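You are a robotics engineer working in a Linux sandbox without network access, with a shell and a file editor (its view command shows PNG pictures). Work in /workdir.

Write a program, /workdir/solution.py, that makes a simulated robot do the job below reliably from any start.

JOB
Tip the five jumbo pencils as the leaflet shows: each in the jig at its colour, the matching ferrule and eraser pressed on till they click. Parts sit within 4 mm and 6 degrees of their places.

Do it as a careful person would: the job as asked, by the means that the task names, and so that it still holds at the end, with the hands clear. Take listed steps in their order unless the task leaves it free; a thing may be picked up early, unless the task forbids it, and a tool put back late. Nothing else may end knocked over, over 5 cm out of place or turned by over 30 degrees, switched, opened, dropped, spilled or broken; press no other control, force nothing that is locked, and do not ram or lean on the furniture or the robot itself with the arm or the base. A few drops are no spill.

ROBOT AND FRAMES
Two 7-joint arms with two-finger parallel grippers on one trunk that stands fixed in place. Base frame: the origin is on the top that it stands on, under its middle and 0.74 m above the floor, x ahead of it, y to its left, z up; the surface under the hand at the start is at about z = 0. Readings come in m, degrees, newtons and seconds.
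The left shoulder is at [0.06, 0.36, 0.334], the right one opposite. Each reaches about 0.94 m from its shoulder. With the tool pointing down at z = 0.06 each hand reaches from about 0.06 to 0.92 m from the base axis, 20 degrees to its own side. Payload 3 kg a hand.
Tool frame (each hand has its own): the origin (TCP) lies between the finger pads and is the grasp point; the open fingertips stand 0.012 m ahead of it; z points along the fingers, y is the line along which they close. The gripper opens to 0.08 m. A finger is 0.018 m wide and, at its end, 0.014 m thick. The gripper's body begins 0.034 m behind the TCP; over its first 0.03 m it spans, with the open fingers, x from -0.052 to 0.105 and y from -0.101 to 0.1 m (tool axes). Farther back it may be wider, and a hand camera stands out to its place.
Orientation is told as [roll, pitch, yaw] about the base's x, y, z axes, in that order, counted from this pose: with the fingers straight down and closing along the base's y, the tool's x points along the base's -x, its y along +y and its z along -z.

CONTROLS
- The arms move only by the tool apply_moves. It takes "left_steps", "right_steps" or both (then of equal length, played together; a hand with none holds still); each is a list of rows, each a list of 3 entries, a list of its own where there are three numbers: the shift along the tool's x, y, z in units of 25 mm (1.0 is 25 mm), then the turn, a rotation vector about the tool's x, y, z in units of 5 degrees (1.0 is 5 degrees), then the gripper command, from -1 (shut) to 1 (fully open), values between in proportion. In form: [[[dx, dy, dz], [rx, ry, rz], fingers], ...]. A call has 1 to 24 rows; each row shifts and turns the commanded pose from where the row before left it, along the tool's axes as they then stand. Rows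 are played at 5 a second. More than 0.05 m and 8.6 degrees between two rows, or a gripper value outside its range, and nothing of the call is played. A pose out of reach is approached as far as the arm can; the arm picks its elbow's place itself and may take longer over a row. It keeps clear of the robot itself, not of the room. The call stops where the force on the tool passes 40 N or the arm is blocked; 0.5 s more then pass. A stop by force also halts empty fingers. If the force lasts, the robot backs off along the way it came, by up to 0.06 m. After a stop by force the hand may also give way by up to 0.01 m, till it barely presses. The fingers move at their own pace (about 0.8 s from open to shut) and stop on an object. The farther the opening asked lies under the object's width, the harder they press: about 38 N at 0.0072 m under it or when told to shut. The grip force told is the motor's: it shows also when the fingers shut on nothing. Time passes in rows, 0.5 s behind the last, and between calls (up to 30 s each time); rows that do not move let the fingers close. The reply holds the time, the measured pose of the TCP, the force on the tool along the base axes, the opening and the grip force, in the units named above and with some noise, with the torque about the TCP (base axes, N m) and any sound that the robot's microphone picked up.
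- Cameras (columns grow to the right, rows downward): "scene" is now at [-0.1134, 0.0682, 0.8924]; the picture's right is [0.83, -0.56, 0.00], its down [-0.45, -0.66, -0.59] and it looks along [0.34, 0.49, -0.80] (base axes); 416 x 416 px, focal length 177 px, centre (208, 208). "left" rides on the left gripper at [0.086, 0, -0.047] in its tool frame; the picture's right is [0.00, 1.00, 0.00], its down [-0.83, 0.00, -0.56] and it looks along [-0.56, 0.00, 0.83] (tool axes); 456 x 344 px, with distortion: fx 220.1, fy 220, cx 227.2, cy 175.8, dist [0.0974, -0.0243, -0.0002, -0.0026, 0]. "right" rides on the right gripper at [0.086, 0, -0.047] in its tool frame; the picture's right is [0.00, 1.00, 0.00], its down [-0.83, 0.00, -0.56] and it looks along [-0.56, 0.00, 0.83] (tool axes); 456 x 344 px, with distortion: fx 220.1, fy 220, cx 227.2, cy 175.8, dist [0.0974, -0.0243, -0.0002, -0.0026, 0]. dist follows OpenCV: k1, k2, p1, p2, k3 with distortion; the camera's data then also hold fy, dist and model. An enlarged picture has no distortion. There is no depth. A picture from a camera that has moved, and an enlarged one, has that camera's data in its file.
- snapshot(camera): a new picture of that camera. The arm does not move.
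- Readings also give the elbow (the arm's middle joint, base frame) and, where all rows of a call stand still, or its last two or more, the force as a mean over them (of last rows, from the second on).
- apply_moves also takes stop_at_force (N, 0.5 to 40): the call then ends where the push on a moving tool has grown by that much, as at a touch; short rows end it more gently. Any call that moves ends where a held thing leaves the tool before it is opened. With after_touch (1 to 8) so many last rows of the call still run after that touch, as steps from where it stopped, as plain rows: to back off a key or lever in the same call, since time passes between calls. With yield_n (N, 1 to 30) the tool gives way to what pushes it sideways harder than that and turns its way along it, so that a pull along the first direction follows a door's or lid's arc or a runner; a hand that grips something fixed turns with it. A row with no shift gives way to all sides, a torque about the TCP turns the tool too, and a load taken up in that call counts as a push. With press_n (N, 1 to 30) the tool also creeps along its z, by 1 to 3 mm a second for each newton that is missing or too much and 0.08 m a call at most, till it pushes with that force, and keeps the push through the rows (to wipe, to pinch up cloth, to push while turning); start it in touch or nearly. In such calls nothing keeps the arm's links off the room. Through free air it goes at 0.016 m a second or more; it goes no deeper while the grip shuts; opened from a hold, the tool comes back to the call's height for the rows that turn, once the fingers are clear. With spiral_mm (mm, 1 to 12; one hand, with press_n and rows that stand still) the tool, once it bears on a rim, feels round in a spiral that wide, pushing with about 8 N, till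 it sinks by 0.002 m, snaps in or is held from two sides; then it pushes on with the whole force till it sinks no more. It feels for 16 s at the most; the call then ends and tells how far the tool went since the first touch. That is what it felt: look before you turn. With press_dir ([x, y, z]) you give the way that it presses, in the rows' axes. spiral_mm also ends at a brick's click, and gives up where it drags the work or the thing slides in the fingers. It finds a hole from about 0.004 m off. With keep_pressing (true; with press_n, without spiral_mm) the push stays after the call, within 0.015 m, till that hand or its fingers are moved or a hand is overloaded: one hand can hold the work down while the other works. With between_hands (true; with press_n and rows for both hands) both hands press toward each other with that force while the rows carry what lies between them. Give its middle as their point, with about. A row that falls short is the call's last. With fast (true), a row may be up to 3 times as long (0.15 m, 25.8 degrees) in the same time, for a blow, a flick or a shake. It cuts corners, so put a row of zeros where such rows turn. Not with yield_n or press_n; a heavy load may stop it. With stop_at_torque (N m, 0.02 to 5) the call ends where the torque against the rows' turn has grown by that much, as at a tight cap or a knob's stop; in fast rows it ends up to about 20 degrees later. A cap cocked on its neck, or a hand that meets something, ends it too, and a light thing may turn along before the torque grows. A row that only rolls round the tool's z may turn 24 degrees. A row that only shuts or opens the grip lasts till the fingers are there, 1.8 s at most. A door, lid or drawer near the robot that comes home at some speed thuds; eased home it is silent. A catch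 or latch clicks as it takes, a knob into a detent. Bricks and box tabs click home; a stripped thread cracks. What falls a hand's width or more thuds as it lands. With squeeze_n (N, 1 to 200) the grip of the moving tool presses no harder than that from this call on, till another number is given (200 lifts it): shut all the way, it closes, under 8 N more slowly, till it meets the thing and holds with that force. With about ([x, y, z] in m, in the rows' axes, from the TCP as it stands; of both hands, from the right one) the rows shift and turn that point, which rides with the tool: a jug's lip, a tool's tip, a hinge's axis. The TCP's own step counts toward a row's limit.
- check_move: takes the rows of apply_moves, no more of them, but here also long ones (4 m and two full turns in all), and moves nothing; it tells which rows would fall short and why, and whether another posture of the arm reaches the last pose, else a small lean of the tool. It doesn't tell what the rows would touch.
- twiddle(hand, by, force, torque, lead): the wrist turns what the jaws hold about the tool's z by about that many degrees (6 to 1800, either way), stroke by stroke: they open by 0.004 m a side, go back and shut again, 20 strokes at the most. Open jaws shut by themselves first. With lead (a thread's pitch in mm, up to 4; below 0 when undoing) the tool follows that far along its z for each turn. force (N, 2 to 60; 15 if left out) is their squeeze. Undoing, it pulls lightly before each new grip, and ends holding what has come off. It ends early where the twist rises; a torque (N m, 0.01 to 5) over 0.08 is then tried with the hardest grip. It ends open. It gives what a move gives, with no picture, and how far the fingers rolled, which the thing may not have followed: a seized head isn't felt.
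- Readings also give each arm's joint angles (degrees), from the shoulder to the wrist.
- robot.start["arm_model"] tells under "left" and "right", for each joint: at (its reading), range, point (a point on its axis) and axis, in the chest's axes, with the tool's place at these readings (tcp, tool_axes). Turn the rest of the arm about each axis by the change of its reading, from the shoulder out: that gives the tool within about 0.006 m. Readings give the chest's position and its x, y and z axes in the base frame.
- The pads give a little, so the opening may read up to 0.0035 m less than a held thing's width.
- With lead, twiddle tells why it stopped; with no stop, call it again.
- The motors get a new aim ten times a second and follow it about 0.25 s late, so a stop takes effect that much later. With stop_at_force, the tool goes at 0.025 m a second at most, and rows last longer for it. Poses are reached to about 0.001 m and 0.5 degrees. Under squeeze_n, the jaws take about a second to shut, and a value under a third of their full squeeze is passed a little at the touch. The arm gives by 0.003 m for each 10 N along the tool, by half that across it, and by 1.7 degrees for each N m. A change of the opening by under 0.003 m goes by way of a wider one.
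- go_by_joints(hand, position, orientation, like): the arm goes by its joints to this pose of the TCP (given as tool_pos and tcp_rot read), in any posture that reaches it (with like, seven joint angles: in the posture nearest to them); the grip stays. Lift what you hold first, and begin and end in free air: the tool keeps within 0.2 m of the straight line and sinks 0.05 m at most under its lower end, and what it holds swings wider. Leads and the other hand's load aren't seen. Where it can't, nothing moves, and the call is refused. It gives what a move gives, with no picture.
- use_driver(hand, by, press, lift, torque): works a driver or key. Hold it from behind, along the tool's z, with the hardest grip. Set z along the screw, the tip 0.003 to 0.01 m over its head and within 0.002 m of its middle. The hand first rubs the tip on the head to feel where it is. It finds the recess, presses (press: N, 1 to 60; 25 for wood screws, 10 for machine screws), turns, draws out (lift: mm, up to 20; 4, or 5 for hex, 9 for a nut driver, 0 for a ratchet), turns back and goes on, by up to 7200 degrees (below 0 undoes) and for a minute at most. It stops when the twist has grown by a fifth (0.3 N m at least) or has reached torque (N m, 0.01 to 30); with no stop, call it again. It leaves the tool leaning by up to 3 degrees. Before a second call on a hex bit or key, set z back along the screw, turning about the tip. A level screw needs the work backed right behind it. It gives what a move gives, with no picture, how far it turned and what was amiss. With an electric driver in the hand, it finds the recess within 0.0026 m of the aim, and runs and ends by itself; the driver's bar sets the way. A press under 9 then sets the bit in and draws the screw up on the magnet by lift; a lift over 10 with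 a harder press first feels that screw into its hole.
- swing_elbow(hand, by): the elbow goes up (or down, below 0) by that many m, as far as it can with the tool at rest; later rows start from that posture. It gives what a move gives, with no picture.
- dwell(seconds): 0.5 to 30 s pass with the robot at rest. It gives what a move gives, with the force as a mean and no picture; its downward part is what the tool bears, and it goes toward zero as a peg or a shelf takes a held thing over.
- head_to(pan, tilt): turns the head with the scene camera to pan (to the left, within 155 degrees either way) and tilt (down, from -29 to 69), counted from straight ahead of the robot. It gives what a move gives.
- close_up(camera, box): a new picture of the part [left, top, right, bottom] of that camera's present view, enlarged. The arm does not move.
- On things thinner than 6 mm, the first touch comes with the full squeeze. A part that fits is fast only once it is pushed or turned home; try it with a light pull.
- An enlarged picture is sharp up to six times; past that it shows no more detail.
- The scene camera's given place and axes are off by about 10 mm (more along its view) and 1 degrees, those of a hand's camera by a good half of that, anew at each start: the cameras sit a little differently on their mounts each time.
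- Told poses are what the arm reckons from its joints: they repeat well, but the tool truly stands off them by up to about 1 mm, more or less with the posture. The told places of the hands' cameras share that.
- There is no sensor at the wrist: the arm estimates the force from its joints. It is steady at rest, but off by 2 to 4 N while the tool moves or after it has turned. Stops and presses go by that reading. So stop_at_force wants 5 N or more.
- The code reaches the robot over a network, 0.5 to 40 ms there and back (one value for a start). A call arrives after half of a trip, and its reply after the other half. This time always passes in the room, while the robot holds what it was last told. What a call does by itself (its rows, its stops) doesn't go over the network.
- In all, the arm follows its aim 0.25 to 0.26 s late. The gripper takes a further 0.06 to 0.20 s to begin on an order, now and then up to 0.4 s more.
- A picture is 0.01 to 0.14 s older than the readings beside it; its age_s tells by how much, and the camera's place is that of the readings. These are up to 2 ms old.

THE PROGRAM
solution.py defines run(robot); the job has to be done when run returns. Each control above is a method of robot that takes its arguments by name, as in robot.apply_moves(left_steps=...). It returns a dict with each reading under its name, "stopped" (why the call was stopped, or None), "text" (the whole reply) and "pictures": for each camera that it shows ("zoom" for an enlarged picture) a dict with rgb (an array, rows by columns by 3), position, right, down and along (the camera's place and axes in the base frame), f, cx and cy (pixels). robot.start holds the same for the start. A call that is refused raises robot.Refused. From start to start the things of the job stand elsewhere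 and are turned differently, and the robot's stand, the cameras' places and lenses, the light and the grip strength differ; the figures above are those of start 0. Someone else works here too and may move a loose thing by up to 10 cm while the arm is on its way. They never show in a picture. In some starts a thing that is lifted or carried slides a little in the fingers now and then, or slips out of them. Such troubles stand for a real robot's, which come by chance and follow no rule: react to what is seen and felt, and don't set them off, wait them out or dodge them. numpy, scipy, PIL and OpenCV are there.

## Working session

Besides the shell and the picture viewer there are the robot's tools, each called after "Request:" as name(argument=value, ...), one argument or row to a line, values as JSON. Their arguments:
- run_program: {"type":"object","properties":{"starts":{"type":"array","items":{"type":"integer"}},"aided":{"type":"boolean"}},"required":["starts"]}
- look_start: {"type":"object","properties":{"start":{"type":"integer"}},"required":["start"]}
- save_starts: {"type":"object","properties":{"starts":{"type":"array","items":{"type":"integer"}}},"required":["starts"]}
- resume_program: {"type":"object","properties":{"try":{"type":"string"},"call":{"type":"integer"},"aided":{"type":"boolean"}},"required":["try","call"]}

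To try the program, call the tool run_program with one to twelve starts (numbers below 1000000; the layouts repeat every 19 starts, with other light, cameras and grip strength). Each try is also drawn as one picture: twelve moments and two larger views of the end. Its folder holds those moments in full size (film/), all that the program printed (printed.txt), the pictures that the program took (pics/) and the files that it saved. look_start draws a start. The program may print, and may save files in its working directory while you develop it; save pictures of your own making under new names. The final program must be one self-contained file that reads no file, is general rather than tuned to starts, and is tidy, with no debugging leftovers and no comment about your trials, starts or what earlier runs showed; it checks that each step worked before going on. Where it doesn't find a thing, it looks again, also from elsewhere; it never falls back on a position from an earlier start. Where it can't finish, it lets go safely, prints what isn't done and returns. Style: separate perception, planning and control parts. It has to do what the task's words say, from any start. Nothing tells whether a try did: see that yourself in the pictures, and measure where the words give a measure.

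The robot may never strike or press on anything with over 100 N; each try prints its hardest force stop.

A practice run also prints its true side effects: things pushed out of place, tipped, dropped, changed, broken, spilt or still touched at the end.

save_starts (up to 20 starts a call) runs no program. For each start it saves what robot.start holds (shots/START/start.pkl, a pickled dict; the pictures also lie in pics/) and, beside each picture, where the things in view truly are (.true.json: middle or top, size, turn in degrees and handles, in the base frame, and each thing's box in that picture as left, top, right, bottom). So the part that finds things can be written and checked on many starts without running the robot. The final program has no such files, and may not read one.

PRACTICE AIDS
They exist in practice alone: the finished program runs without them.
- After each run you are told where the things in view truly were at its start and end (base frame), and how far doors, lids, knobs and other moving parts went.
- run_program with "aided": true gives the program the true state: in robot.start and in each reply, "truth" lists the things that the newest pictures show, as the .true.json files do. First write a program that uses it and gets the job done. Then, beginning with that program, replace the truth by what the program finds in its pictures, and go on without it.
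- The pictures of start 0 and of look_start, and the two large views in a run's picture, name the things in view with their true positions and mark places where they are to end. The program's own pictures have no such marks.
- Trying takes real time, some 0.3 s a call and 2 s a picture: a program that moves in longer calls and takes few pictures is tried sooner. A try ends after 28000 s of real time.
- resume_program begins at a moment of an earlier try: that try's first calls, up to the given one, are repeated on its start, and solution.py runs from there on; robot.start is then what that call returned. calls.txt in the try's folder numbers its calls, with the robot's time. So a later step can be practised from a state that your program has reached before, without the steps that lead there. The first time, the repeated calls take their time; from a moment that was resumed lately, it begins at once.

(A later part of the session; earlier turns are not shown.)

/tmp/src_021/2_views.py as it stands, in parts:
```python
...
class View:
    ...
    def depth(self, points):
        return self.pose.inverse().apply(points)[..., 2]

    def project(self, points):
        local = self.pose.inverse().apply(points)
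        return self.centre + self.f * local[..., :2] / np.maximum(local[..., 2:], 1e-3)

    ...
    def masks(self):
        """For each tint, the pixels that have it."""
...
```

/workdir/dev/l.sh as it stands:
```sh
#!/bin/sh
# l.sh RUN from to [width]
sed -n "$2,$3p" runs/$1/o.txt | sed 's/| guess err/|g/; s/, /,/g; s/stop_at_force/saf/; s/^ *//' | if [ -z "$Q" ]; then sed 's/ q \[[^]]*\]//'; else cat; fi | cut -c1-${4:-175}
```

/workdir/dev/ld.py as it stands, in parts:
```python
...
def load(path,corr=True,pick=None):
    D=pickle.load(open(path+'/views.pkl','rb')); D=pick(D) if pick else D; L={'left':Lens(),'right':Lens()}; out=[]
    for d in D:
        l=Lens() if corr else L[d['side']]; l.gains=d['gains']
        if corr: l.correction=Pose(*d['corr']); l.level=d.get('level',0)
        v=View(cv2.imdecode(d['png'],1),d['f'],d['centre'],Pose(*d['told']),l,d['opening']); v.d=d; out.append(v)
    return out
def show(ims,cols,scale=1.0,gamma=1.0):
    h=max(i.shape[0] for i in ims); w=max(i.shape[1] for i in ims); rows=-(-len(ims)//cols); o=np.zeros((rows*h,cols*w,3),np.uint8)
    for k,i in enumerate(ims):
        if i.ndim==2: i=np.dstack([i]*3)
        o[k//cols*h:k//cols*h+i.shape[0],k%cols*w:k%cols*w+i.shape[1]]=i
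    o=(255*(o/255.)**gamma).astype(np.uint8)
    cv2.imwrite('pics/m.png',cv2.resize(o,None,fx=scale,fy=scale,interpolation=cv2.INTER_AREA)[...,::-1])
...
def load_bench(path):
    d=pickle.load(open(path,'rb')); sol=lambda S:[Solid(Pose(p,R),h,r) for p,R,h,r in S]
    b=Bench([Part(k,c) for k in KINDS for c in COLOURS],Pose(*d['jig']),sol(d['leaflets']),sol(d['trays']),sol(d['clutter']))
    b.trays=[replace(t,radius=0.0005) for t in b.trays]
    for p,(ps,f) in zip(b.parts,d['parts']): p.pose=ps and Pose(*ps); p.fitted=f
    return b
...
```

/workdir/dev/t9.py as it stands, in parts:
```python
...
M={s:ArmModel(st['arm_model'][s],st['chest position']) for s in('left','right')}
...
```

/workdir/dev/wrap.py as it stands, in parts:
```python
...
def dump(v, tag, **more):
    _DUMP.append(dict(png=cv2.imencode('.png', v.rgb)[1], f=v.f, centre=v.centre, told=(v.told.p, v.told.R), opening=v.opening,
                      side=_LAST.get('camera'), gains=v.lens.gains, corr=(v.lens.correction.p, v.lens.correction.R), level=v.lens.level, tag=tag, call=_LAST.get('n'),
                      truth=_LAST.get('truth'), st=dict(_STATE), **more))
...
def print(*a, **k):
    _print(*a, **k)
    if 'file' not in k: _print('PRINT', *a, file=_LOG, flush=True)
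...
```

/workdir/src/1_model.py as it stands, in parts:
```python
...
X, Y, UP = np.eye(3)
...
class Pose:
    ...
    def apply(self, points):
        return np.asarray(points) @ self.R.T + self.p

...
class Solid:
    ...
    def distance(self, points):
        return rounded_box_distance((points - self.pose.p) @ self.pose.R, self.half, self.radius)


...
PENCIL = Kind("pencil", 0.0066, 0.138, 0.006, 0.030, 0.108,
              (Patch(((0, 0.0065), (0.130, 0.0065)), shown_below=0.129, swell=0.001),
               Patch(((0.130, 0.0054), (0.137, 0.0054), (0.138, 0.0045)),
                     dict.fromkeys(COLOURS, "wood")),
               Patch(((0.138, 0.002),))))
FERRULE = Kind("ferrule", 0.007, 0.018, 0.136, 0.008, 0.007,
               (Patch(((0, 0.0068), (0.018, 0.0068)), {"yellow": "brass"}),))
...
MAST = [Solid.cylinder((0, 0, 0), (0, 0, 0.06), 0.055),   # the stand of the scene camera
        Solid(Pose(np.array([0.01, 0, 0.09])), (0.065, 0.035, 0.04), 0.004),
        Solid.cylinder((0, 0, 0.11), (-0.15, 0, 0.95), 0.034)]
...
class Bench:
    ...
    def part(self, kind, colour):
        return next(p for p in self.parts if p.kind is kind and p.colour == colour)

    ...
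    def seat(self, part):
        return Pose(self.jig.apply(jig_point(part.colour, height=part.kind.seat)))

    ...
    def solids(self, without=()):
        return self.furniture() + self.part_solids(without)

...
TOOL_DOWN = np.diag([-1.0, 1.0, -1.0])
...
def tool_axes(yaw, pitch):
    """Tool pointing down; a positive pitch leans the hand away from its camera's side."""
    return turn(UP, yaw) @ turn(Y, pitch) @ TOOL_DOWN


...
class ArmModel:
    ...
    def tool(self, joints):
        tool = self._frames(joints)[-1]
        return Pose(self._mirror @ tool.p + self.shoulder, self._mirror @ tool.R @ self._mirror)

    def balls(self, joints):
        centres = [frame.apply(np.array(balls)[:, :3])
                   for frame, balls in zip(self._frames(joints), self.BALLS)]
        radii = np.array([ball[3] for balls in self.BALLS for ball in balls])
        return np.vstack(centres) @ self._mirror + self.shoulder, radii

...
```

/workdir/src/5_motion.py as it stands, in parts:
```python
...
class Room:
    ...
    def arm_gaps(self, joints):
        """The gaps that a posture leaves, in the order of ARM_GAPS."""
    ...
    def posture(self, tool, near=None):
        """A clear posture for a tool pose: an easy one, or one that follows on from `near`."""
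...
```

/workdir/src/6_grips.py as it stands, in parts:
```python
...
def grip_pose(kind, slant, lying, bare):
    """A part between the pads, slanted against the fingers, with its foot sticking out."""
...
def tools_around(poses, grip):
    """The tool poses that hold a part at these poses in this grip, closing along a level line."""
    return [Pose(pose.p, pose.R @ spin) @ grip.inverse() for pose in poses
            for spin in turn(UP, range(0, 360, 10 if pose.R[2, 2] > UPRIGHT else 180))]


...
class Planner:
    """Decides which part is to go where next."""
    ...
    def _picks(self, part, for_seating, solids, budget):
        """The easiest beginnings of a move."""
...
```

View /workdir/runs/022_start70/film.png

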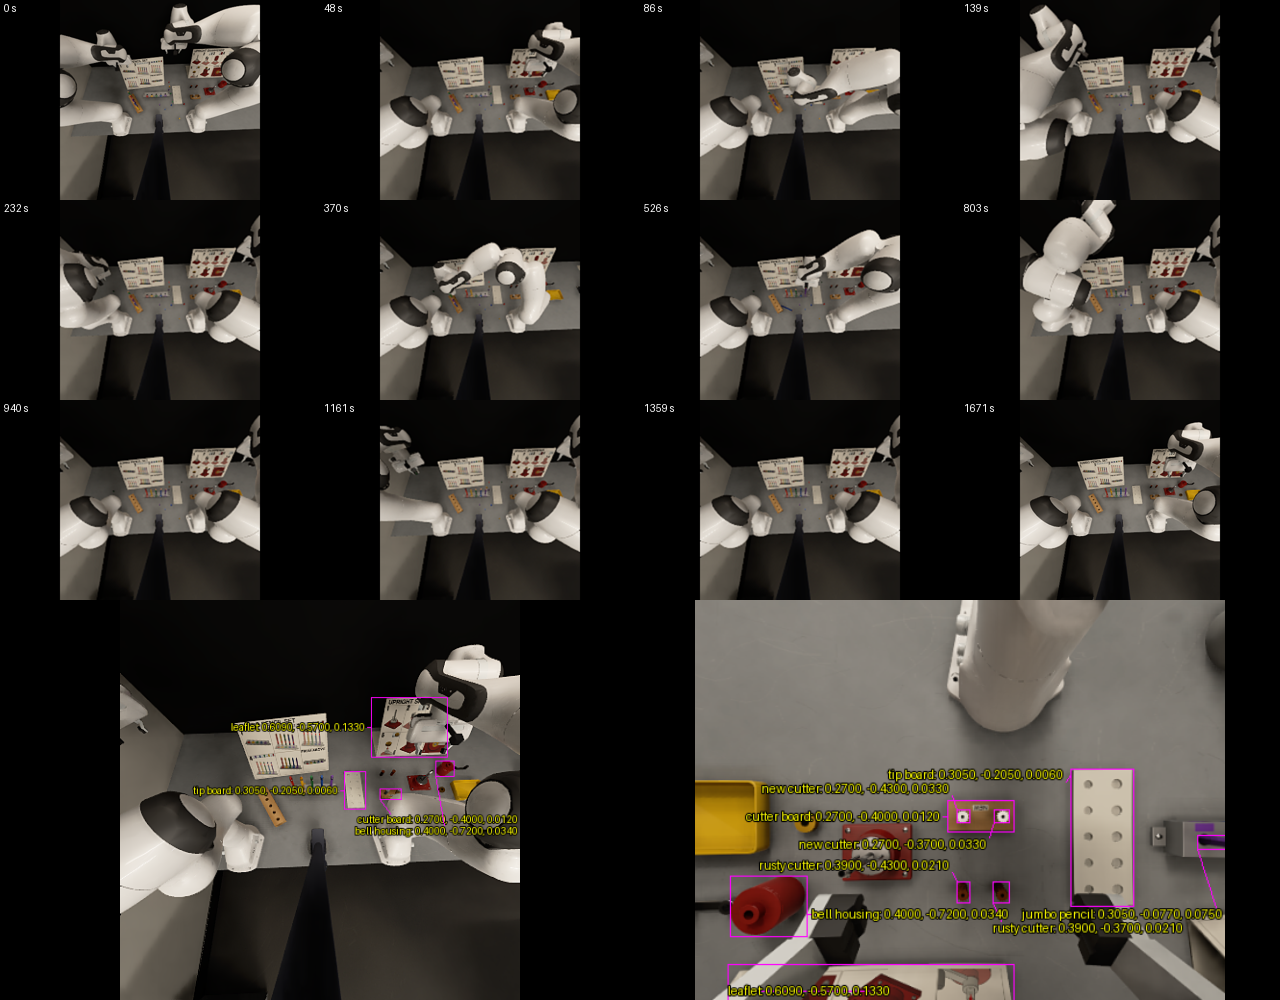

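```bash
cd /workdir && cat dev/v.py; dev/l.sh 022_start62 795 860 200 | grep -v "^#"; rm -f pics/m.png
```

```text
exec(open('dev/ld.py').read())
ims=[]
for a in sys.argv[1:]:
    r,ns=a.split(':'); r=r if '_' in r else sorted(glob.glob('runs/*_start'+r))[-1][5:]; ns=[int(n) for n in ns.split(',')]
    for n,v in zip(ns,load('runs/'+r,True,lambda D:[D[n] for n in ns])):
        im=draw_fit(v,KN[v.d['kind']],v.d['colour'],Pose(*v.d['fit']),v.d['span'],size=260,pad=0.016)
        cv2.putText(im,r[-4:]+':%d'%n,(3,12),0,0.45,(255,255,255)); ims.append(im)
show(ims,min(6,len(ims)),1,0.8)
fit v127 n1 green pencil  match 0.46 moved [0.0,0.1,0.1] err [-0.2,1.3,-0.0] tilt 0.0/0 |g [-0.3,1.2,-0.0] tilt 0.0/0
fit v127 n1 green pencil  match 0.46 moved [0.0,0.1,0.1] err [-0.2,1.3,-0.0] tilt 0.0/0 |g [-0.3,1.2,-0.0] tilt 0.0/0
fit v128 n1 green pencil  match 0.49 moved [-0.0,-0.9,-0.1] err [-0.4,0.4,-0.0] tilt 0.0/0 |g [-0.2,1.3,-0.0] tilt 0.0/0
fit v128 n2 green pencil  match 0.47 moved [0.2,-0.2,-0.1] err [-0.3,1.1,0.2] tilt 0.0/0 |g [-0.2,1.3,-0.0] tilt 0.0/0
fit v129 n1 green ferrule HELD match 0.96 moved [1.1,0.1,1.3] err [0.9,-0.0,-0.8] tilt 1.3/1 |g [-0.5,-0.1,-1.4] tilt 0.3/1
edge off [0.4,-0.4,0.4] was [0.1,0.1,25.1]
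!! MISHAP in mount the green ferrule did not go home
PRINT Trying again: the green ferrule did not go home
> mount right cpu 252
fit v130 n1 green pencil  match 0.11 moved [-1.3,-0.3,-3.3] err [-2.6,-1.2,-0.1] tilt 0.0/0 |g [0.9,-0.9,-0.0] tilt 0.0/0
!! MISHAP in mount the green pencil is not where it was
PRINT Trying again: the green pencil is not where it was
> mount right cpu 252
fit v131 n1 green pencil  match 0.11 moved [-1.4,-0.3,-3.4] err [-2.7,-1.2,-0.1] tilt 0.0/0 |g [0.9,-0.9,-0.0] tilt 0.0/0
!! MISHAP in mount the green pencil is not where it was
PRINT Trying again: the green pencil is not where it was
> mount right cpu 253
fit v132 n1 green pencil  match 0.08 moved [-1.2,-0.4,-3.0] err [-2.4,-1.3,-0.1] tilt 0.0/0 |g [0.9,-0.9,-0.0] tilt 0.0/0
!! MISHAP in mount the green pencil is not where it was
PRINT Trying again: the green pencil is not where it was
> mount right cpu 253
fit v133 n1 green pencil  match 0.78 moved [0.3,-0.5,0.3] err [0.1,0.6,0.1] tilt 0.0/0 |g [-0.3,1.2,-0.0] tilt 0.0/0
fit v133 n1 green pencil  match 0.78 moved [0.3,-0.5,0.3] err [0.1,0.6,0.1] tilt 0.0/0 |g [-0.3,1.2,-0.0] tilt 0.0/0
fit v134 n1 green pencil  match 0.83 moved [-0.2,-0.2,-0.0] err [-0.0,0.5,-0.0] tilt 0.0/0 |g [0.1,0.6,0.1] tilt 0.0/0
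fit v134 n2 green pencil  match 0.78 moved [0.3,-0.1,-0.3] err [-0.1,0.6,0.5] tilt 0.0/0 |g [0.1,0.6,0.1] tilt 0.0/0
fit v135 n1 green ferrule HELD match 0.93 moved [0.4,0.1,0.3] err [1.0,-0.3,1.5] tilt 0.3/0 |g [0.6,-0.3,1.2] tilt 0.1/0
edge off [0.8,0.4,0.2] was [-2.9,1.8,24.5]
!! MISHAP in mount the green ferrule did not go home
PRINT Trying again: the green ferrule did not go home
```

```bash
cd /workdir && python dev/v.py 70:161,162,163 62:127,128,129,130,133,134,135; dev/l.sh 022_start62 800 812 170 | grep "^#";  dev/l.sh 022_start62 852 880 170
```

```text
#1174 ap r 1171.9 [0.3322,-0.0347,0.1955] [-0.7,71.1,-41.3] F [2.3,-4.3,2.5] 0.0126   
#1177 ap r 1173.1 [0.3101,-0.0347,0.1954] [0.3,70.2,-39.5] F [4.9,-4.0,2.3] 0.0126   
#1178 ap r 1175.6 [0.3104,-0.0352,0.1707] [0.3,70.2,-39.5] F [-1.3,-0.2,1.1] 0.0126 {'saf': 9}  
#1179 ap r 1177.7 [0.3108,-0.0342,0.1646] [0.3,70.2,-39.5] F [1.0,-2.2,-0.5] 0.0126 {'saf': 7} stopped in row 7 (right hand): the force on the tool changed by as much as 
#1180 ap r 1179.6 [0.3111,-0.0353,0.1946] [0.3,70.2,-39.5] F [-1.1,0.5,-0.9] 0.0126 {'saf': 20}  
#1181 ap r 1180.5 [0.3094,-0.0344,0.2127] [0.3,70.9,-39.5] F [-1.1,2.7,0.4] 0.0126   
fit v135 n1 green ferrule HELD match 0.93 moved [0.4,0.1,0.3] err [1.0,-0.3,1.5] tilt 0.3/0 |g [0.6,-0.3,1.2] tilt 0.1/0
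#1213 ap r 1208.0 [0.3092,-0.0353,0.1949] [-0.8,69.5,-40.6] F [0.0,2.5,-0.6] 0.0126   
#1214 ap r 1210.5 [0.3129,-0.0367,0.1706] [-0.8,69.5,-40.6] F [-1.9,0.0,-0.4] 0.0126 {'saf': 9}  
edge off [0.8,0.4,0.2] was [-2.9,1.8,24.5]
#1215 ap r 1212.3 [0.3133,-0.0365,0.1658] [-0.8,69.6,-40.6] F [0.3,0.9,2.9] 0.0126 {'saf': 7} stopped in row 6 (right hand): the force on the tool changed by as much as w
!! MISHAP in mount the green ferrule did not go home
#1216 ap r 1214.2 [0.3129,-0.0366,0.1957] [-0.8,69.5,-40.6] F [0.6,-1.7,-2.1] 0.0126 {'saf': 20}  
#1217 ap r 1215.1 [0.3111,-0.036,0.2127] [0.1,69.9,-39.7] F [0.1,-0.7,-0.6] 0.0126   
PRINT Trying again: the green ferrule did not go home
> mount right cpu 253
#1218 go r 1217.4 [0.3098,-0.0241,0.2121] [-0.4,69.5,49.8] F [-2.9,2.6,1.3] 0.0126 {'dq': 1.3}  
#1219 ap r 1218.1 [0.3098,-0.0242,0.2123] [-0.3,69.5,49.8] F [-3.4,2.5,2.0] 0.0126   
#1221 ap r 1219.1 [0.3095,-0.0243,0.1946] [-0.3,69.5,49.8] F [-3.0,2.9,-0.8] 0.0126   
#1222 ap r 1220.2 [0.3475,-0.0173,0.195] [-0.3,69.5,49.7] F [-4.0,2.2,0.3] 0.0126   
fit v136 n1 green pencil  match 0.89 moved [0.9,-0.1,0.2] err [-0.1,0.3,0.8] tilt 0.0/0 |g [-0.5,0.4,-0.0] tilt 0.0/0
fit v136 n1 green pencil  match 0.89 moved [0.9,-0.1,0.2] err [-0.1,0.3,0.8] tilt 0.0/0 |g [-0.5,0.4,-0.0] tilt 0.0/0
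#1224 ap r 1221.6 [0.3095,0.0149,0.195] [-0.3,69.5,49.7] F [-1.2,2.2,0.6] 0.0126   
fit v137 n1 green pencil  match 0.82 moved [0.5,0.4,-0.6] err [-0.5,0.7,1.4] tilt 0.0/0 |g [-0.1,0.3,0.8] tilt 0.0/0
fit v137 n2 green pencil  match 0.85 moved [-0.4,0.2,0.3] err [-0.0,0.5,0.3] tilt 0.0/0 |g [-0.1,0.3,0.8] tilt 0.0/0
fit v138 n1 green ferrule HELD match 0.92 moved [0.1,0.1,-0.3] err [1.3,-0.1,1.0] tilt 0.2/0 |g [1.5,-0.2,0.8] tilt 0.1/0
#1227 ap r 1222.9 [0.3086,-0.025,0.1946] [-0.2,69.7,49.9] F [-2.5,2.6,1.1] 0.0126   
#1228 ap r 1225.5 [0.3081,-0.0269,0.1697] [-0.2,69.7,49.9] F [0.6,0.3,-1.2] 0.0126 {'saf': 9}  
edge off [1.2,-0.2,-0.3] was [1.7,1.7,24.6]
#1229 ap r 1228.2 [0.308,-0.026,0.1583] [-0.1,69.6,49.9] F [-0.7,0.2,1.9] 0.0126 {'saf': 7} stopped in row 10 (right hand): the force on the tool changed by as much as wa
#1230 ap r 1229.9 [0.307,-0.0263,0.1579] [-0.1,69.6,49.9] F [-0.6,0.1,0.0] 0.0268   
#1231 ap r 1231.8 [0.3073,-0.0267,0.1879] [-0.1,69.6,49.9] F [0.6,-1.0,-0.2] 0.0268 {'saf': 20}  
fit v139 n1 green ferrule  match 0.62 moved [0.5,0.4,0.1] err [0.4,-0.6,0.7] tilt 0.0/0 |g [0.2,-0.9,0.3] tilt 0.0/0
fit v139 n1 green ferrule  match 0.62 moved [0.5,0.4,0.1] err [0.4,-0.6,0.7] tilt 0.0/0 |g [0.2,-0.9,0.3] tilt 0.0/0
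#1233 ap r 1233.0 [0.3103,-0.0244,0.212] [-0.1,69.6,49.9] F [-0.1,1.0,0.7] 0.0268   
```

View /workdir/pics/m.png

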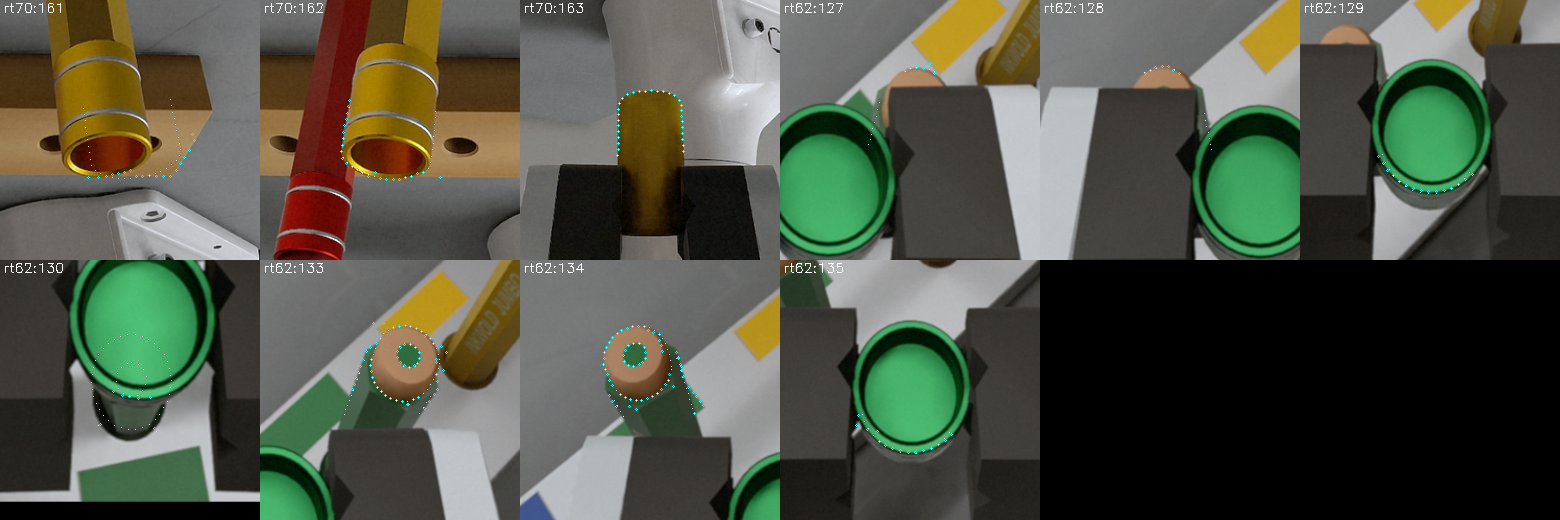

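```bash
cd /workdir && grep -h "edge off" runs/022*/o.txt | python3 -c "
import sys,re,numpy as np
A=np.array([[float(x) for x in re.findall(r'-?\d+\.\d+',l)] for l in sys.stdin]); A=A[np.abs(A[:,3:5]).max(1)<1.6]
print(len(A),[np.corrcoef(A[:,i],A[:,3+i])[0,1].round(2) for i in (0,1)],A[:,3:5].std(0))"; grep -c spiral runs/*/o.txt | grep -v ":0"; grep -h -B1 -A2 spiral runs/01[89]*/o.txt runs/02*/o.txt | sed 's/ q \[[^]]*\]//; s/, /,/g; s/^ *//' | cut -c1-330 | head -40
```

```text
140 [np.float64(-0.18), np.float64(-0.22)] [0.43672891 0.42743361]
```

```bash
cd /workdir && grep -l spiral runs/*/solution.py runs/*/calls.txt dev/*.py | grep -v "01[4-9]_\|02[0-2]_" | head; grep -h "spiral" runs/*/calls.txt | head -5 | cut -c1-300; for r in runs/02[012]*; do echo $r $(grep -c "> mount" $r/o.txt) $(grep "PRINT.*did not go home" $r/o.txt | sed 's/.*the \(.*\) did.*/\1/' | tr '\n' ','); done
```

```text
runs/012_start0/solution.py
runs/012_start1/solution.py
runs/013_start19/solution.py
runs/013_start20/solution.py
dev/wrap.py
runs/020_start0 0
runs/021_start38 13
runs/021_start39 15 blue ferrule,
runs/021_start40 24
runs/021_start43 15 yellow eraser,
runs/021_start46 16
runs/021_start51 15 green ferrule,green ferrule,
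runs/022_start57 0
runs/022_start58 5
runs/022_start59 9
runs/022_start60 24 red pencil,red pencil,red pencil,red pencil,red pencil,red pencil,
runs/022_start62 18 yellow pencil,blue ferrule,green ferrule,green ferrule,
runs/022_start70 22 blue pencil,blue pencil,blue pencil,
```

```bash
cd /workdir && grep -n -B3 -A8 "spiral" runs/013_start19/solution.py | head -50; grep -h spiral runs/01[23]*/o.txt runs/01[23]*/printed.txt | cut -c1-400 | head; dev/l.sh 022_start62 735 762 150; dev/l.sh 022_start62 348 358 150
```

```text
876-                _STATE.update({k: v for k, v in rep.items() if k not in ('pictures', 'truth', 'text')})
877-                h = kw.get('hand') or ('left' if 'left_steps' in kw else 'right')
878-                extra = [l for l in rep['text'].split('\n') if l.split(':')[0] not in s.start and 'joints allow' not in l and 'mean force' not in l]
879:                opts = {k: v for k, v in kw.items() if k in ('stop_at_force', 'press_n', 'spiral_mm')}
880-                if 'like' in kw: opts = dict(dq=round(float(np.abs(np.subtract(kw['like'], rep[h + '_joint angles'])).max()), 1))
881-                say('   #%d' % _LAST['n'], name[:2], h[0], rep['time'], rep[h + '_tool_pos'], rep[h + '_tcp_rot'], 'q', [round(x) for x in rep[h + '_joint angles']], 'F', rep[h + '_force'], rep[h + '_opening'], opts or '', rep['stopped'] or '', extra or '')
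882-            return rep
883-        return call
884-_real_run = run
885-def run(robot):
886-    t0 = time.time()
887-    try: _real_run(_Proxy(robot))
#1121 ap l 1102.0 [0.3272,-0.068,0.1964] [0.0,-25.2,110.0] F [0.1,1.1,2.0] 0.0128   
fit v117 n1 blue pencil  match 0.90 moved [0.4,-0.7,0.1] err [1.3,-0.2,-0.2] tilt 0.1/0 |g [0.9,0.4,-0.0] tilt 0.0/0
fit v117 n1 blue pencil  match 0.90 moved [0.4,-0.7,0.1] err [1.3,-0.2,-0.2] tilt 0.1/0 |g [0.9,0.4,-0.0] tilt 0.0/0
#1123 ap l 1103.4 [0.2798,-0.0855,0.1966] [0.0,-25.1,110.0] F [0.7,1.2,0.9] 0.0128   
fit v118 n1 blue pencil  match 0.84 moved [0.6,0.0,-0.5] err [2.1,-0.2,-0.1] tilt 0.1/0 |g [1.3,-0.2,-0.2] tilt 0.1/0
fit v118 n2 blue pencil  match 0.86 moved [0.4,-0.1,-0.3] err [1.8,-0.3,-0.1] tilt 0.1/0 |g [1.3,-0.2,-0.2] tilt 0.1/0
fit v119 n1 blue ferrule HELD match 0.96 moved [0.1,0.0,-0.1] err [0.6,-0.2,-0.9] tilt 0.1/0 |g [0.5,-0.2,-0.9] tilt 0.1/0
#1126 ap l 1104.7 [0.3059,-0.0789,0.1967] [0.0,-25.2,110.0] F [-1.2,-0.2,1.8] 0.0128   
#1127 ap l 1107.3 [0.3051,-0.079,0.1718] [0.0,-25.2,110.0] F [1.4,-0.3,-1.0] 0.0128 {'saf': 9}  
edge off [-0.2,0.2,0.5] was [0.6,0.3,25.4]
#1128 ap l 1109.5 [0.3052,-0.0803,0.165] [0.0,-25.1,110.0] F [-0.8,1.3,0.9] 0.0128 {'saf': 7} stopped in row 8 (left hand): the force on the tool chan
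!! MISHAP in mount the blue ferrule did not go home
#1129 ap l 1111.4 [0.3048,-0.0797,0.1951] [0.0,-25.1,110.0] F [0.9,-0.5,0.9] 0.0128 {'saf': 20}  
#1130 ap l 1112.3 [0.3053,-0.0806,0.2123] [0.0,-25.2,110.0] F [-1.7,0.0,1.9] 0.0128   
PRINT Trying again: the blue ferrule did not go home
> mount left cpu 251
#1131 go l 1113.7 [0.3056,-0.0798,0.2127] [0.0,-25.0,150.0] F [0.0,-2.2,1.9] 0.0128 {'dq': 2.3}  
#1132 ap l 1114.4 [0.3058,-0.0796,0.2124] [0.0,-25.0,149.8] F [-1.1,-2.1,2.0] 0.0128   
#1134 ap l 1115.4 [0.3039,-0.0784,0.1964] [0.0,-25.0,150.3] F [0.7,-1.2,0.8] 0.0128   
#1135 ap l 1116.5 [0.3153,-0.0557,0.1964] [0.0,-25.0,150.3] F [0.1,0.3,1.6] 0.0128   
fit v120 n1 blue pencil  match 0.90 moved [0.7,-0.6,0.0] err [1.1,0.4,-0.3] tilt 0.0/0 |g [0.5,0.9,-0.0] tilt 0.0/0
fit v120 n1 blue pencil  match 0.90 moved [0.7,-0.6,0.0] err [1.1,0.4,-0.3] tilt 0.0/0 |g [0.5,0.9,-0.0] tilt 0.0/0
#1137 ap l 1117.9 [0.2893,-0.0992,0.1965] [0.0,-25.0,150.3] F [1.2,0.1,1.7] 0.0128   
fit v121 n1 blue pencil  match 0.87 moved [-0.0,0.2,0.1] err [1.0,0.6,-0.4] tilt 0.1/0 |g [1.1,0.4,-0.3] tilt 0.0/0
fit v121 n2 blue pencil  match 0.88 moved [-0.2,0.1,0.3] err [0.8,0.5,-0.5] tilt 0.1/0 |g [1.1,0.4,-0.3] tilt 0.0/0
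fit v122 n1 blue ferrule HELD match 0.94 moved [0.3,-0.1,0.0] err [0.8,0.4,-0.7] tilt 0.1/0 |g [0.6,0.5,-0.6] tilt 0.1/0
#1140 ap l 1119.2 [0.3052,-0.0777,0.196] [-0.2,-25.5,149.8] F [0.1,0.4,2.0] 0.0128   
#1141 ap l 1121.7 [0.3043,-0.0787,0.171] [-0.2,-25.5,149.8] F [0.1,-0.5,-0.3] 0.0128 {'saf': 9}  
#622 ap r 560.2 [0.305,0.017,0.3144] [0.1,-23.7,100.2] F [1.7,-1.9,0.2] 0.0132   
#624 ap r 562.3 [0.3049,0.0172,0.1901] [0.1,-23.2,99.8] F [1.3,-3.7,1.2] 0.0132   
fit v53 n1 yellow pencil HELD match 0.89 moved [-0.2,0.3,0.2] err [-1.4,-0.0,-1.8] tilt 0.1/2 |g [-1.2,-0.3,-1.7] tilt 0.3/2
#626 ap r 563.4 [0.3038,0.018,0.1902] [-0.4,-23.2,100.0] F [0.6,-3.7,0.5] 0.0132   
#627 ap r 565.9 [0.303,0.0176,0.1657] [-0.4,-23.2,100.0] F [0.2,0.1,-0.4] 0.0132 {'saf': 9}  
edge off [-0.6,0.0,0.3] was [0.2,0.4,24.8]
#628 ap r 568.0 [0.3036,0.0179,0.1576] [-0.4,-23.2,100.0] F [1.9,0.2,1.2] 0.0132 {'saf': 7} stopped in row 8 (right hand): the force on the tool chang
!! MISHAP in mount the yellow pencil did not go home
#629 ap r 570.0 [0.3034,0.0177,0.1874] [-0.4,-23.2,99.9] F [-2.0,0.0,1.3] 0.0132 {'saf': 20}  
#630 ap r 572.1 [0.3052,0.0166,0.3141] [0.1,-23.7,100.3] F [-0.5,-0.2,-0.4] 0.0132   
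PRINT Trying again: the yellow pencil did not go home
```

```bash
cd /workdir && dev/l.sh 022_start60 340 436 130 | grep "fit\|'saf': 7\|PLAN" | cut -c1-125; echo;  dev/l.sh 022_start70 370 380 130; dev/l.sh 022_start70 418 425 130;  dev/l.sh 022_start70 540 604 150 | grep "fit\|'saf': 7\|PLAN\|REF"; grep -h "BENCH" runs/022_start70/o.txt | grep -o "bp [^;]*;"
```

```text
fit v46 n1 red pencil  match 0.83 moved [1.1,0.1,-1.0] err [0.8,0.4,2.0] tilt 88.9/90 |g [0.2,0.2,0.6] tilt 90.5/90
fit v46 n1 red pencil  match 0.83 moved [1.1,0.1,-1.0] err [0.8,0.4,2.0] tilt 88.9/90 |g [0.2,0.2,0.6] tilt 90.5/90
fit v47 n1 red pencil  match 0.84 moved [-0.1,-0.0,2.7] err [1.9,0.4,-0.4] tilt 88.5/90 |g [0.8,0.4,2.0] tilt 88.9/90
fit v47 n2 red pencil  match 0.83 moved [-0.7,-0.0,1.4] err [0.8,0.4,0.4] tilt 89.8/90 |g [0.8,0.4,2.0] tilt 88.9/90
fit v48 n1 red pencil HELD match 0.87 moved [-0.8,-0.0,1.5] err [0.2,0.6,-0.8] tilt 88.8/90 |g [0.2,0.5,0.5] tilt 90.1/90
fit v49 n1 red pencil HELD match 0.95 moved [-0.6,0.2,1.1] err [-3.0,-0.2,1.0] tilt 1.0/1 |g [-2.1,-0.4,1.0] tilt 0.2/1
#541 ap l 543.5 [0.3091,0.1751,0.1549] [-0.1,-60.9,-109.6] F [0.1,0.4,-0.4] 0.0122 {'saf': 7} stopped in row 5 (left hand): t
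fit v50 n1 red pencil HELD match 0.83 moved [0.5,0.1,-0.8] err [-2.7,0.7,0.2] tilt 0.7/2 |g [-3.4,0.6,0.2] tilt 0.2/2
#552 ap l 559.0 [0.3142,0.1703,0.1547] [-0.4,-61.4,-149.8] F [0.9,-2.2,0.9] 0.0122 {'saf': 7} stopped in row 5 (left hand): t
fit v51 n1 red pencil HELD match 0.95 moved [-0.3,0.4,0.6] err [-3.5,0.3,1.2] tilt 0.6/2 |g [-2.9,-0.1,1.2] tilt 0.1/2
#563 ap l 574.5 [0.308,0.1739,0.1548] [0.5,-61.1,-110.2] F [0.8,-0.2,1.0] 0.0122 {'saf': 7} stopped in row 5 (left hand): the
fit v52 n1 red pencil HELD match 0.87 moved [0.4,0.1,-0.8] err [-3.4,0.6,0.8] tilt 0.9/3 |g [-4.0,0.5,0.8] tilt 0.1/3
#574 ap l 590.2 [0.3147,0.172,0.155] [0.4,-61.8,-150.5] F [-0.2,-1.4,0.5] 0.0122 {'saf': 7} stopped in row 6 (left hand): the
fit v53 n1 red pencil HELD match 0.95 moved [-0.2,0.3,0.4] err [-3.7,0.2,0.4] tilt 0.3/2 |g [-3.3,-0.2,0.5] tilt 0.1/2
#585 ap l 606.4 [0.3076,0.1714,0.1522] [0.1,-61.7,-110.1] F [-0.5,1.1,0.7] 0.0122 {'saf': 7} stopped in row 7 (left hand): th
fit v54 n1 red pencil HELD match 0.87 moved [0.7,0.3,-1.4] err [-2.3,0.9,0.8] tilt 1.5/2 |g [-3.5,0.5,0.8] tilt 0.2/2
#596 ap l 622.1 [0.3172,0.1739,0.1548] [0.3,-63.0,-150.3] F [0.5,0.2,0.5] 0.0122 {'saf': 7} stopped in row 6 (left hand): the

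#545 go r 540.6 [0.2992,-0.5609,0.4581] [0.2,0.1,-39.8] F [3.9,1.2,6.6] 0.0263 {'dq': 0.2}  
#546 ap r 541.3 [0.2992,-0.561,0.4578] [0.0,0.0,-40.0] F [3.5,1.3,3.0] 0.0263   
#547 go l 543.5 [0.4456,0.2473,0.4183] [2.4,1.1,-38.2] F [-1.8,0.1,-2.0] 0.0259 {'dq': 0.3}  
#548 go l 545.6 [0.2091,-0.0996,0.3542] [0.2,0.0,-118.0] F [0.5,0.7,-0.1] 0.0259 {'dq': 0.3}  
#549 go l 547.6 [0.2049,-0.0775,0.2075] [-8.3,15.1,-120.0] F [1.0,-1.0,1.2] 0.0259 {'dq': 0.8}  
#550 go l 549.5 [0.2095,-0.0993,0.2945] [0.2,-0.1,-117.9] F [-0.3,-0.6,-1.2] 0.0259 {'dq': 0.4}  
#551 ap l 550.1 [0.2092,-0.0994,0.2942] [0.1,0.0,-117.9] F [0.0,-1.3,-1.2] 0.0259   
fit v53 n1 blue pencil  match 0.00 moved [0.0,0.0,0.0] err [-0.5,1.0,0.6] tilt 89.9/90 |g [-0.5,1.0,0.6] tilt 89.9/90
!! MISHAP in pick the blue pencil is not where it was
PRINT Setback: the blue pencil is not where it was
> look_again cpu 121
#677 go l 634.6 [0.4127,0.1142,0.3986] [2.1,1.4,-64.8] F [-1.3,-0.9,-1.6] 0.0263 {'dq': 0.2}  
#678 go l 636.9 [0.2094,-0.0991,0.3543] [-0.1,-0.1,-118.0] F [-1.1,-1.1,0.5] 0.0263 {'dq': 1.0}  
#679 go l 638.8 [0.2056,-0.0765,0.2072] [-8.5,15.2,-120.3] F [-1.0,-0.4,0.6] 0.0263 {'dq': 1.2}  
#680 go l 641.5 [0.2087,-0.0999,0.2942] [-0.2,-0.1,-117.9] F [-0.9,-0.9,-0.8] 0.0263 {'dq': 0.3}  
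#681 ap l 642.2 [0.2091,-0.0994,0.2941] [-0.2,-0.1,-117.9] F [-0.9,-0.3,-0.8] 0.0263   
fit v63 n1 blue pencil  match 0.00 moved [0.0,0.0,0.0] err [-0.5,0.9,0.6] tilt 89.9/90 |g [-0.5,0.9,0.6] tilt 89.9/90
!! MISHAP in pick the blue pencil is not where it was
PRINT Setback: the blue pencil is not where it was
fit v81 n1 blue pencil HELD match 0.00 moved [0.0,0.0,0.0] err [-3.1,0.4,3.9] tilt 0.0/1 |g [-3.1,0.4,3.9] tilt 0.0/1
#892 ap l 840.2 [0.2958,-0.0289,0.1579] [-0.2,62.8,180.0] F [0.2,-1.1,0.7] 0.0119 {'saf': 7} stopped in row 3 (left hand): the force on the tool chang
fit v82 n1 blue pencil HELD match 0.00 moved [0.0,0.0,0.0] err [-2.8,-0.1,4.3] tilt 0.0/1 |g [-2.8,-0.1,4.3] tilt 0.0/1
#902 ap l 852.5 [0.2941,-0.0284,0.1582] [-0.1,62.7,-179.7] F [0.0,0.2,-0.2] 0.0119 {'saf': 7} stopped in row 3 (left hand): the force on the tool chan
fit v83 n1 blue pencil HELD match 0.00 moved [0.0,0.0,0.0] err [-3.4,0.2,4.0] tilt 0.1/1 |g [-3.4,0.2,4.0] tilt 0.1/1
#912 ap l 864.8 [0.2964,-0.0283,0.158] [0.1,62.9,-179.8] F [-0.8,-0.4,-0.2] 0.0119 {'saf': 7} stopped in row 4 (left hand): the force on the tool chan
fit v84 n1 blue pencil HELD match 0.00 moved [0.0,0.0,0.0] err [-3.6,0.5,4.5] tilt 0.1/1 |g [-3.6,0.5,4.5] tilt 0.1/1
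#922 ap l 881.2 [0.2922,-0.0289,0.1281] [-0.2,62.9,-179.8] F [-1.6,-0.4,0.6] 0.0119 {'saf': 7} stopped in row 22 (left hand): the force on the tool ch
fit v85 n1 blue pencil  match 0.79 moved [0.5,1.1,-0.3] err [0.8,0.8,0.6] tilt 0.0/0 |g [0.8,-0.3,-0.0] tilt 0.0/0
fit v85 n1 blue pencil  match 0.79 moved [0.5,1.1,-0.3] err [0.8,0.8,0.6] tilt 0.0/0 |g [0.8,-0.3,-0.0] tilt 0.0/0
bp [0.182, 0.218, 0.076];
bp [0.164, 0.122, 0.007]L;
bp [0.164, 0.122, 0.007]L;
bp [0.164, 0.122, 0.007]L;
bp [0.306, -0.029, 0.075];
bp [0.306, -0.029, 0.075];
bp [0.306, -0.029, 0.075];
```

```bash
cd /workdir && cat > dev/t19.py <<'EOF'
exec(open('dev/ld.py').read())
import os
if not os.path.exists('/tmp/yf/views.pkl'):
    os.makedirs('/tmp/yf',exist_ok=True); A=[]
    for r in sorted(glob.glob('runs/019*')+glob.glob('runs/02*')):
        try: D=pickle.load(open(r+'/views.pkl','rb'))
        except Exception: continue
        A+=[dict(d,run=r[5:]) for d in D if d.get('colour')=='yellow' and d.get('kind')=='ferrule']
    pickle.dump(A,open('/tmp/yf/views.pkl','wb'))
V=load('/tmp/yf'); print(len(V)); ims=[]
for v in V[::2][:36]:
    P=Pose(*v.d['fit']).apply(UP*0.009); c=v.project(P); h=0.02*v.f/v.depth(P); k=75/h
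    Mx=np.array([[k,0,75-k*c[0]],[0,k,75-k*c[1]]])
    hue,s,val=cv2.split(cv2.cvtColor(v.smooth,cv2.COLOR_RGB2HSV))
    im=np.clip(v.rgb*v.lens.gains,0,255).astype(np.uint8); o=im//2
    o[v.masks['brass']]=(255,0,0); o[v.masks['brass']&(hue>39)]=(0,200,255); o[v.masks['yellow']]=(255,255,0)
    ims.append(np.hstack([cv2.warpAffine(x,Mx,(150,150)) for x in(im,o)]))
show(ims,6,1,0.8)
EOF
rm -f pics/m.png; python dev/t19.py
```

```text
80
```

View /workdir/pics/m.png

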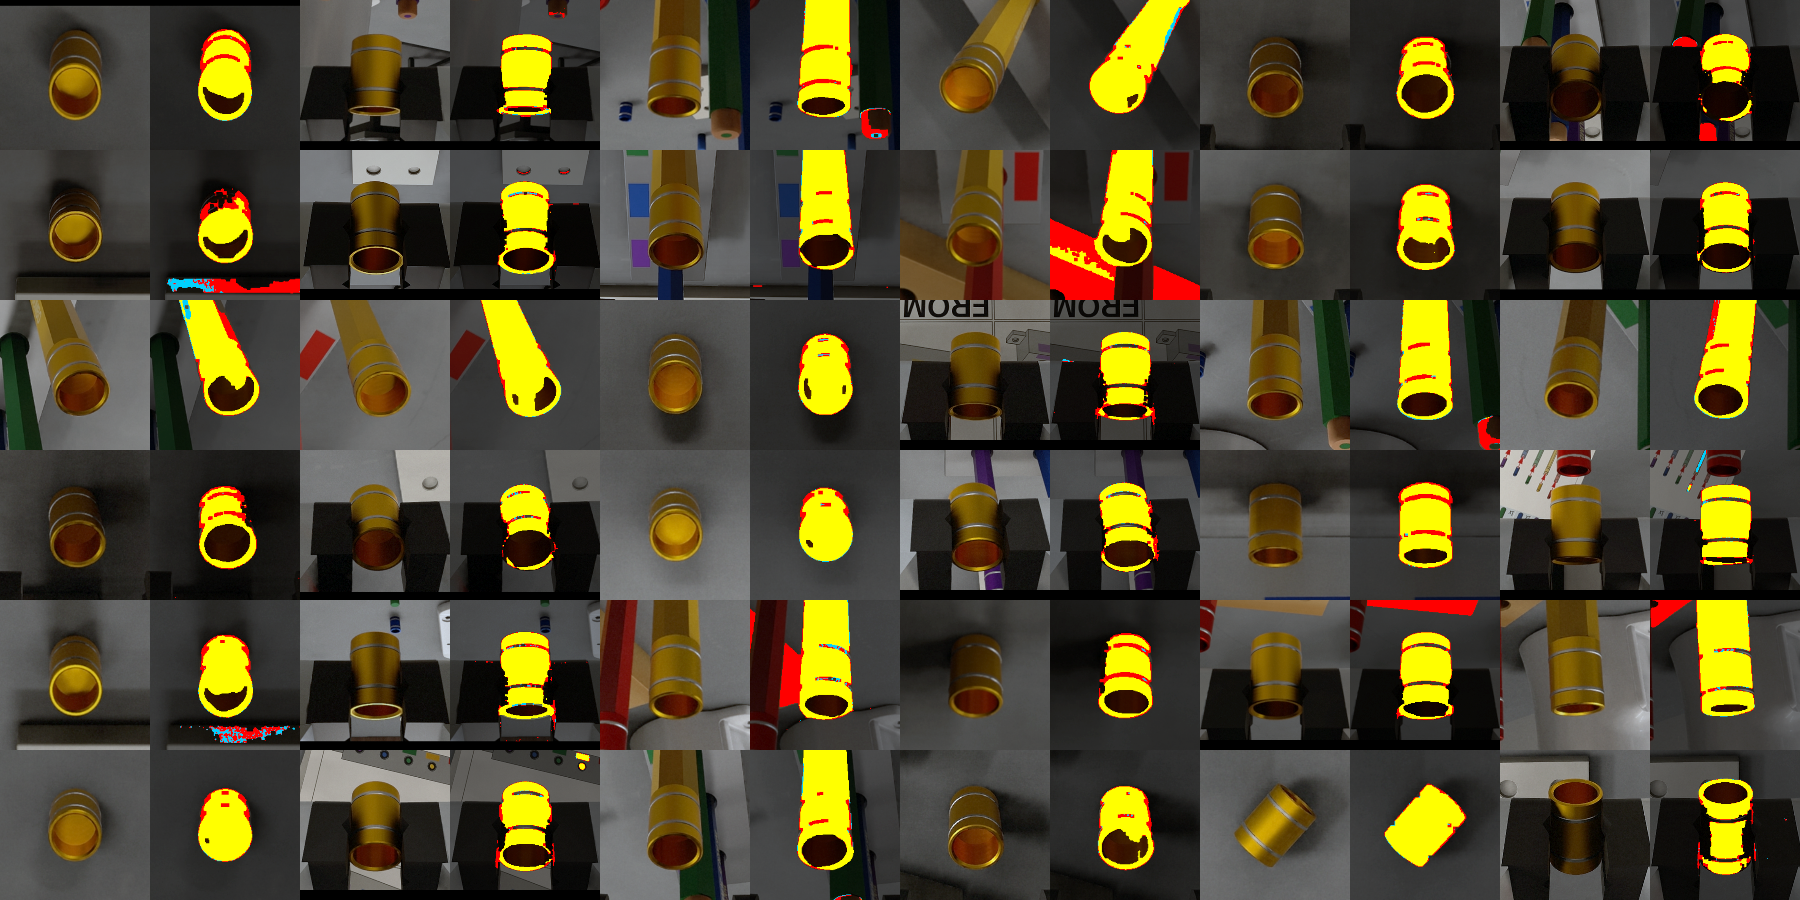

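```bash
cd /workdir && cat > /tmp/a.py <<'EOF'
exec(open('dev/t9.py').read().split("if __name__")[0])
b=load_bench('runs/022_start59/bench2.pkl'); p=b.part(FERRULE,'blue'); P=Planner(b,M)
for q in b.parts:
    if q.kind is PENCIL: q.pose=b.seat(q); q.fitted=True
room=P.room('right',b.solids([p])); q=np.array([-36,76,98,163,-30,85,80.]); t0=Pose(np.array([0.0218,-0.1471,0.2155]),tool_axes(40,48))
g=[t for t in tools_around(p.poses,grip_pose(FERRULE,48,False,FERRULE.bare)) if np.linalg.norm(t.R-t0.R)<0.05][0]
for s in (0,.25,.5,.75,.92,1):
    t=Pose(t0.p+(g.p+UP*0.03-t0.p)*s,t0.R); q=room.posture(t,q); c,r=M['right'].balls(q)
    print(t.p.round(3),q.round(),room.arm_gaps(q).round(3),'hand-mast',[round(float(m.distance(t.apply(room._points)).min()),3) for m in MAST],'limb-mast',[(round(float((m.distance(c)-r).min()),3),int((m.distance(c)-r).argmin())) for m in MAST])
for m in P._picks(p,False,b.solids([p]),np.inf): print(m.side,round(m.cost,1),Rotation.from_matrix(m.descent.tool.R@TOOL_DOWN).as_euler('xyz',degrees=True).round())
EOF
python /tmp/a.py; grep -A14 "> pick . *[a-z]* blue ferrule" runs/021_start40/o.txt | grep "stop_at_force': 9" | cut -c1-150 | head -2;  grep -A24 "> pick [a-z]* blue ferrule" runs/021_start40/o.txt | grep "stop_at_force': 9" | cut -c1-150 | head -2; grep -h "check \|REFUSED" runs/02[12]*/o.txt | cut -c1-210 | sort | uniq -c | sort -rn | head
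```

```text
[ 0.022 -0.147  0.216] [-36.  75.  99. 164. -29.  84.  79.] [0.073 0.042 0.077 0.231] hand-mast [0.159, 0.094, 0.008] limb-mast [(0.208, 29), (0.134, 29), (0.073, 29)]
[ 0.025 -0.163  0.175] [-38.  73.  92. 167. -35.  81.  76.] [0.079 0.045 0.051 0.252] hand-mast [0.125, 0.059, 0.018] limb-mast [(0.174, 29), (0.102, 29), (0.079, 29)]
[ 0.027 -0.179  0.135] [-39.  70.  83. 168. -43.  77.  73.] [0.058 0.048 0.03  0.27 ] hand-mast [0.088, 0.037, 0.027] limb-mast [(0.144, 29), (0.077, 29), (0.086, 29)]
[ 0.03  -0.194  0.094] [-35.  57.  76. 170. -42.  65.  64.] [0.056 0.05  0.02  0.291] hand-mast [0.058, 0.013, 0.038] limb-mast [(0.12, 29), (0.064, 29), (0.095, 29)]
   #967 ap l 949.5 [0.0323, -0.211, 0.0205] [0.0, -25.0, -100.4] q [70, 41, 12, 116, -106, -2, 84] F [-0.8, 0.1, 1.4] 0.0257 {'stop_at_force': 9}  
      3    check right hand would fall short: row 9 (row 9: the arm would meet the robot's body; short by 0.014 m and 0.0 degrees; no clear posture reaches the last pose from here; it does with the tool turned by [-8.0
      1    check right hand would fall short: row 9 (row 9: the arm would meet the robot's body; short by 0.016 m and 0.0 degrees; no clear posture reaches the last pose from here; it does with the tool turned by [-8.0
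      1    check right hand would fall short: row 2, 3, 4, 5, 6, 7, 8 (row 2: the arm would meet the other arm; short by 0.019 m and 0.0 degrees; another posture of the arm reaches the last pose)
      1    check right hand would fall short: row 2, 3, 4, 5, 6, 7, 8 (row 2: the arm would meet the other arm; short by 0.006 m and 0.0 degrees; another posture of the arm reaches the last pose)
      1    check right hand would fall short: row 2 (row 2: the arm would meet the other arm; short by 0.019 m and 0.0 degrees; another posture of the arm reaches the last pose)
      1    check right hand would fall short: row 1, 2, 3, 4, 5, 6, 7, 8 (row 1: the arm would meet the other arm; short by 0.01 m and 0.0 degrees; another posture of the arm reaches the last pose)
      1    #873 go_by_joints REFUSED it found no way there; nothing moved {'hand': 'left', 'like': [-29.296795180428784, 35.81125543645816, 110.61390479377198, 115.29384699563471, -107.59148799109451, 95.80320889029392
      1    #865 go_by_joints REFUSED it found no way there; nothing moved {'hand': 'right', 'position': [0.14369340861101948, 0.19523828649877117, 0.31432858063174285], 'orientation': [-5.088887490341627e-14, 38.000000
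      1    #861 go_by_joints REFUSED it found no way there; nothing moved {'hand': 'left', 'like': [-40.12246270273712, 31.43399854241251, 118.62005359766947, 91.42782475728352, -114.77331962625493, 95.79214163076489, 
      1    #855 go_by_joints REFUSED it found no way there; nothing moved {'hand': 'left', 'like': [-58.23111005831624, 3.670056384772572, 97.15421318639807, 100.09293155520534, -63.872389648571215, 90.03625553130489, AttributeError: 'NoneType' object has no attribute 'radians'

The above exception was the direct cause of the following exception:

Traceback (most recent call last):
  File "/tmp/a.py", line 8, in <module>
    t=Pose(t0.p+(g.p+UP*0.03-t0.p)*s,t0.R); q=room.posture(t,q); c,r=M['right'].balls(q)
                                                                     ~~~~~~~~~~~~~~~~^^^
  File "src/1_model.py", line 394, in balls
    for frame, balls in zip(self._frames(joints), self.BALLS)]
                            ~~~~~~~~~~~~^^^^^^^^
  File "src/1_model.py", line 378, in _frames
    turns = Rotation.from_rotvec(np.radians(joints)[:, None] * [UP, Y, UP, Y, UP, Y, UP])
                                 ~~~~~~~~~~^^^^^^^^
TypeError: loop of ufunc does not support argument 0 of type NoneType which has no callable radians method
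```

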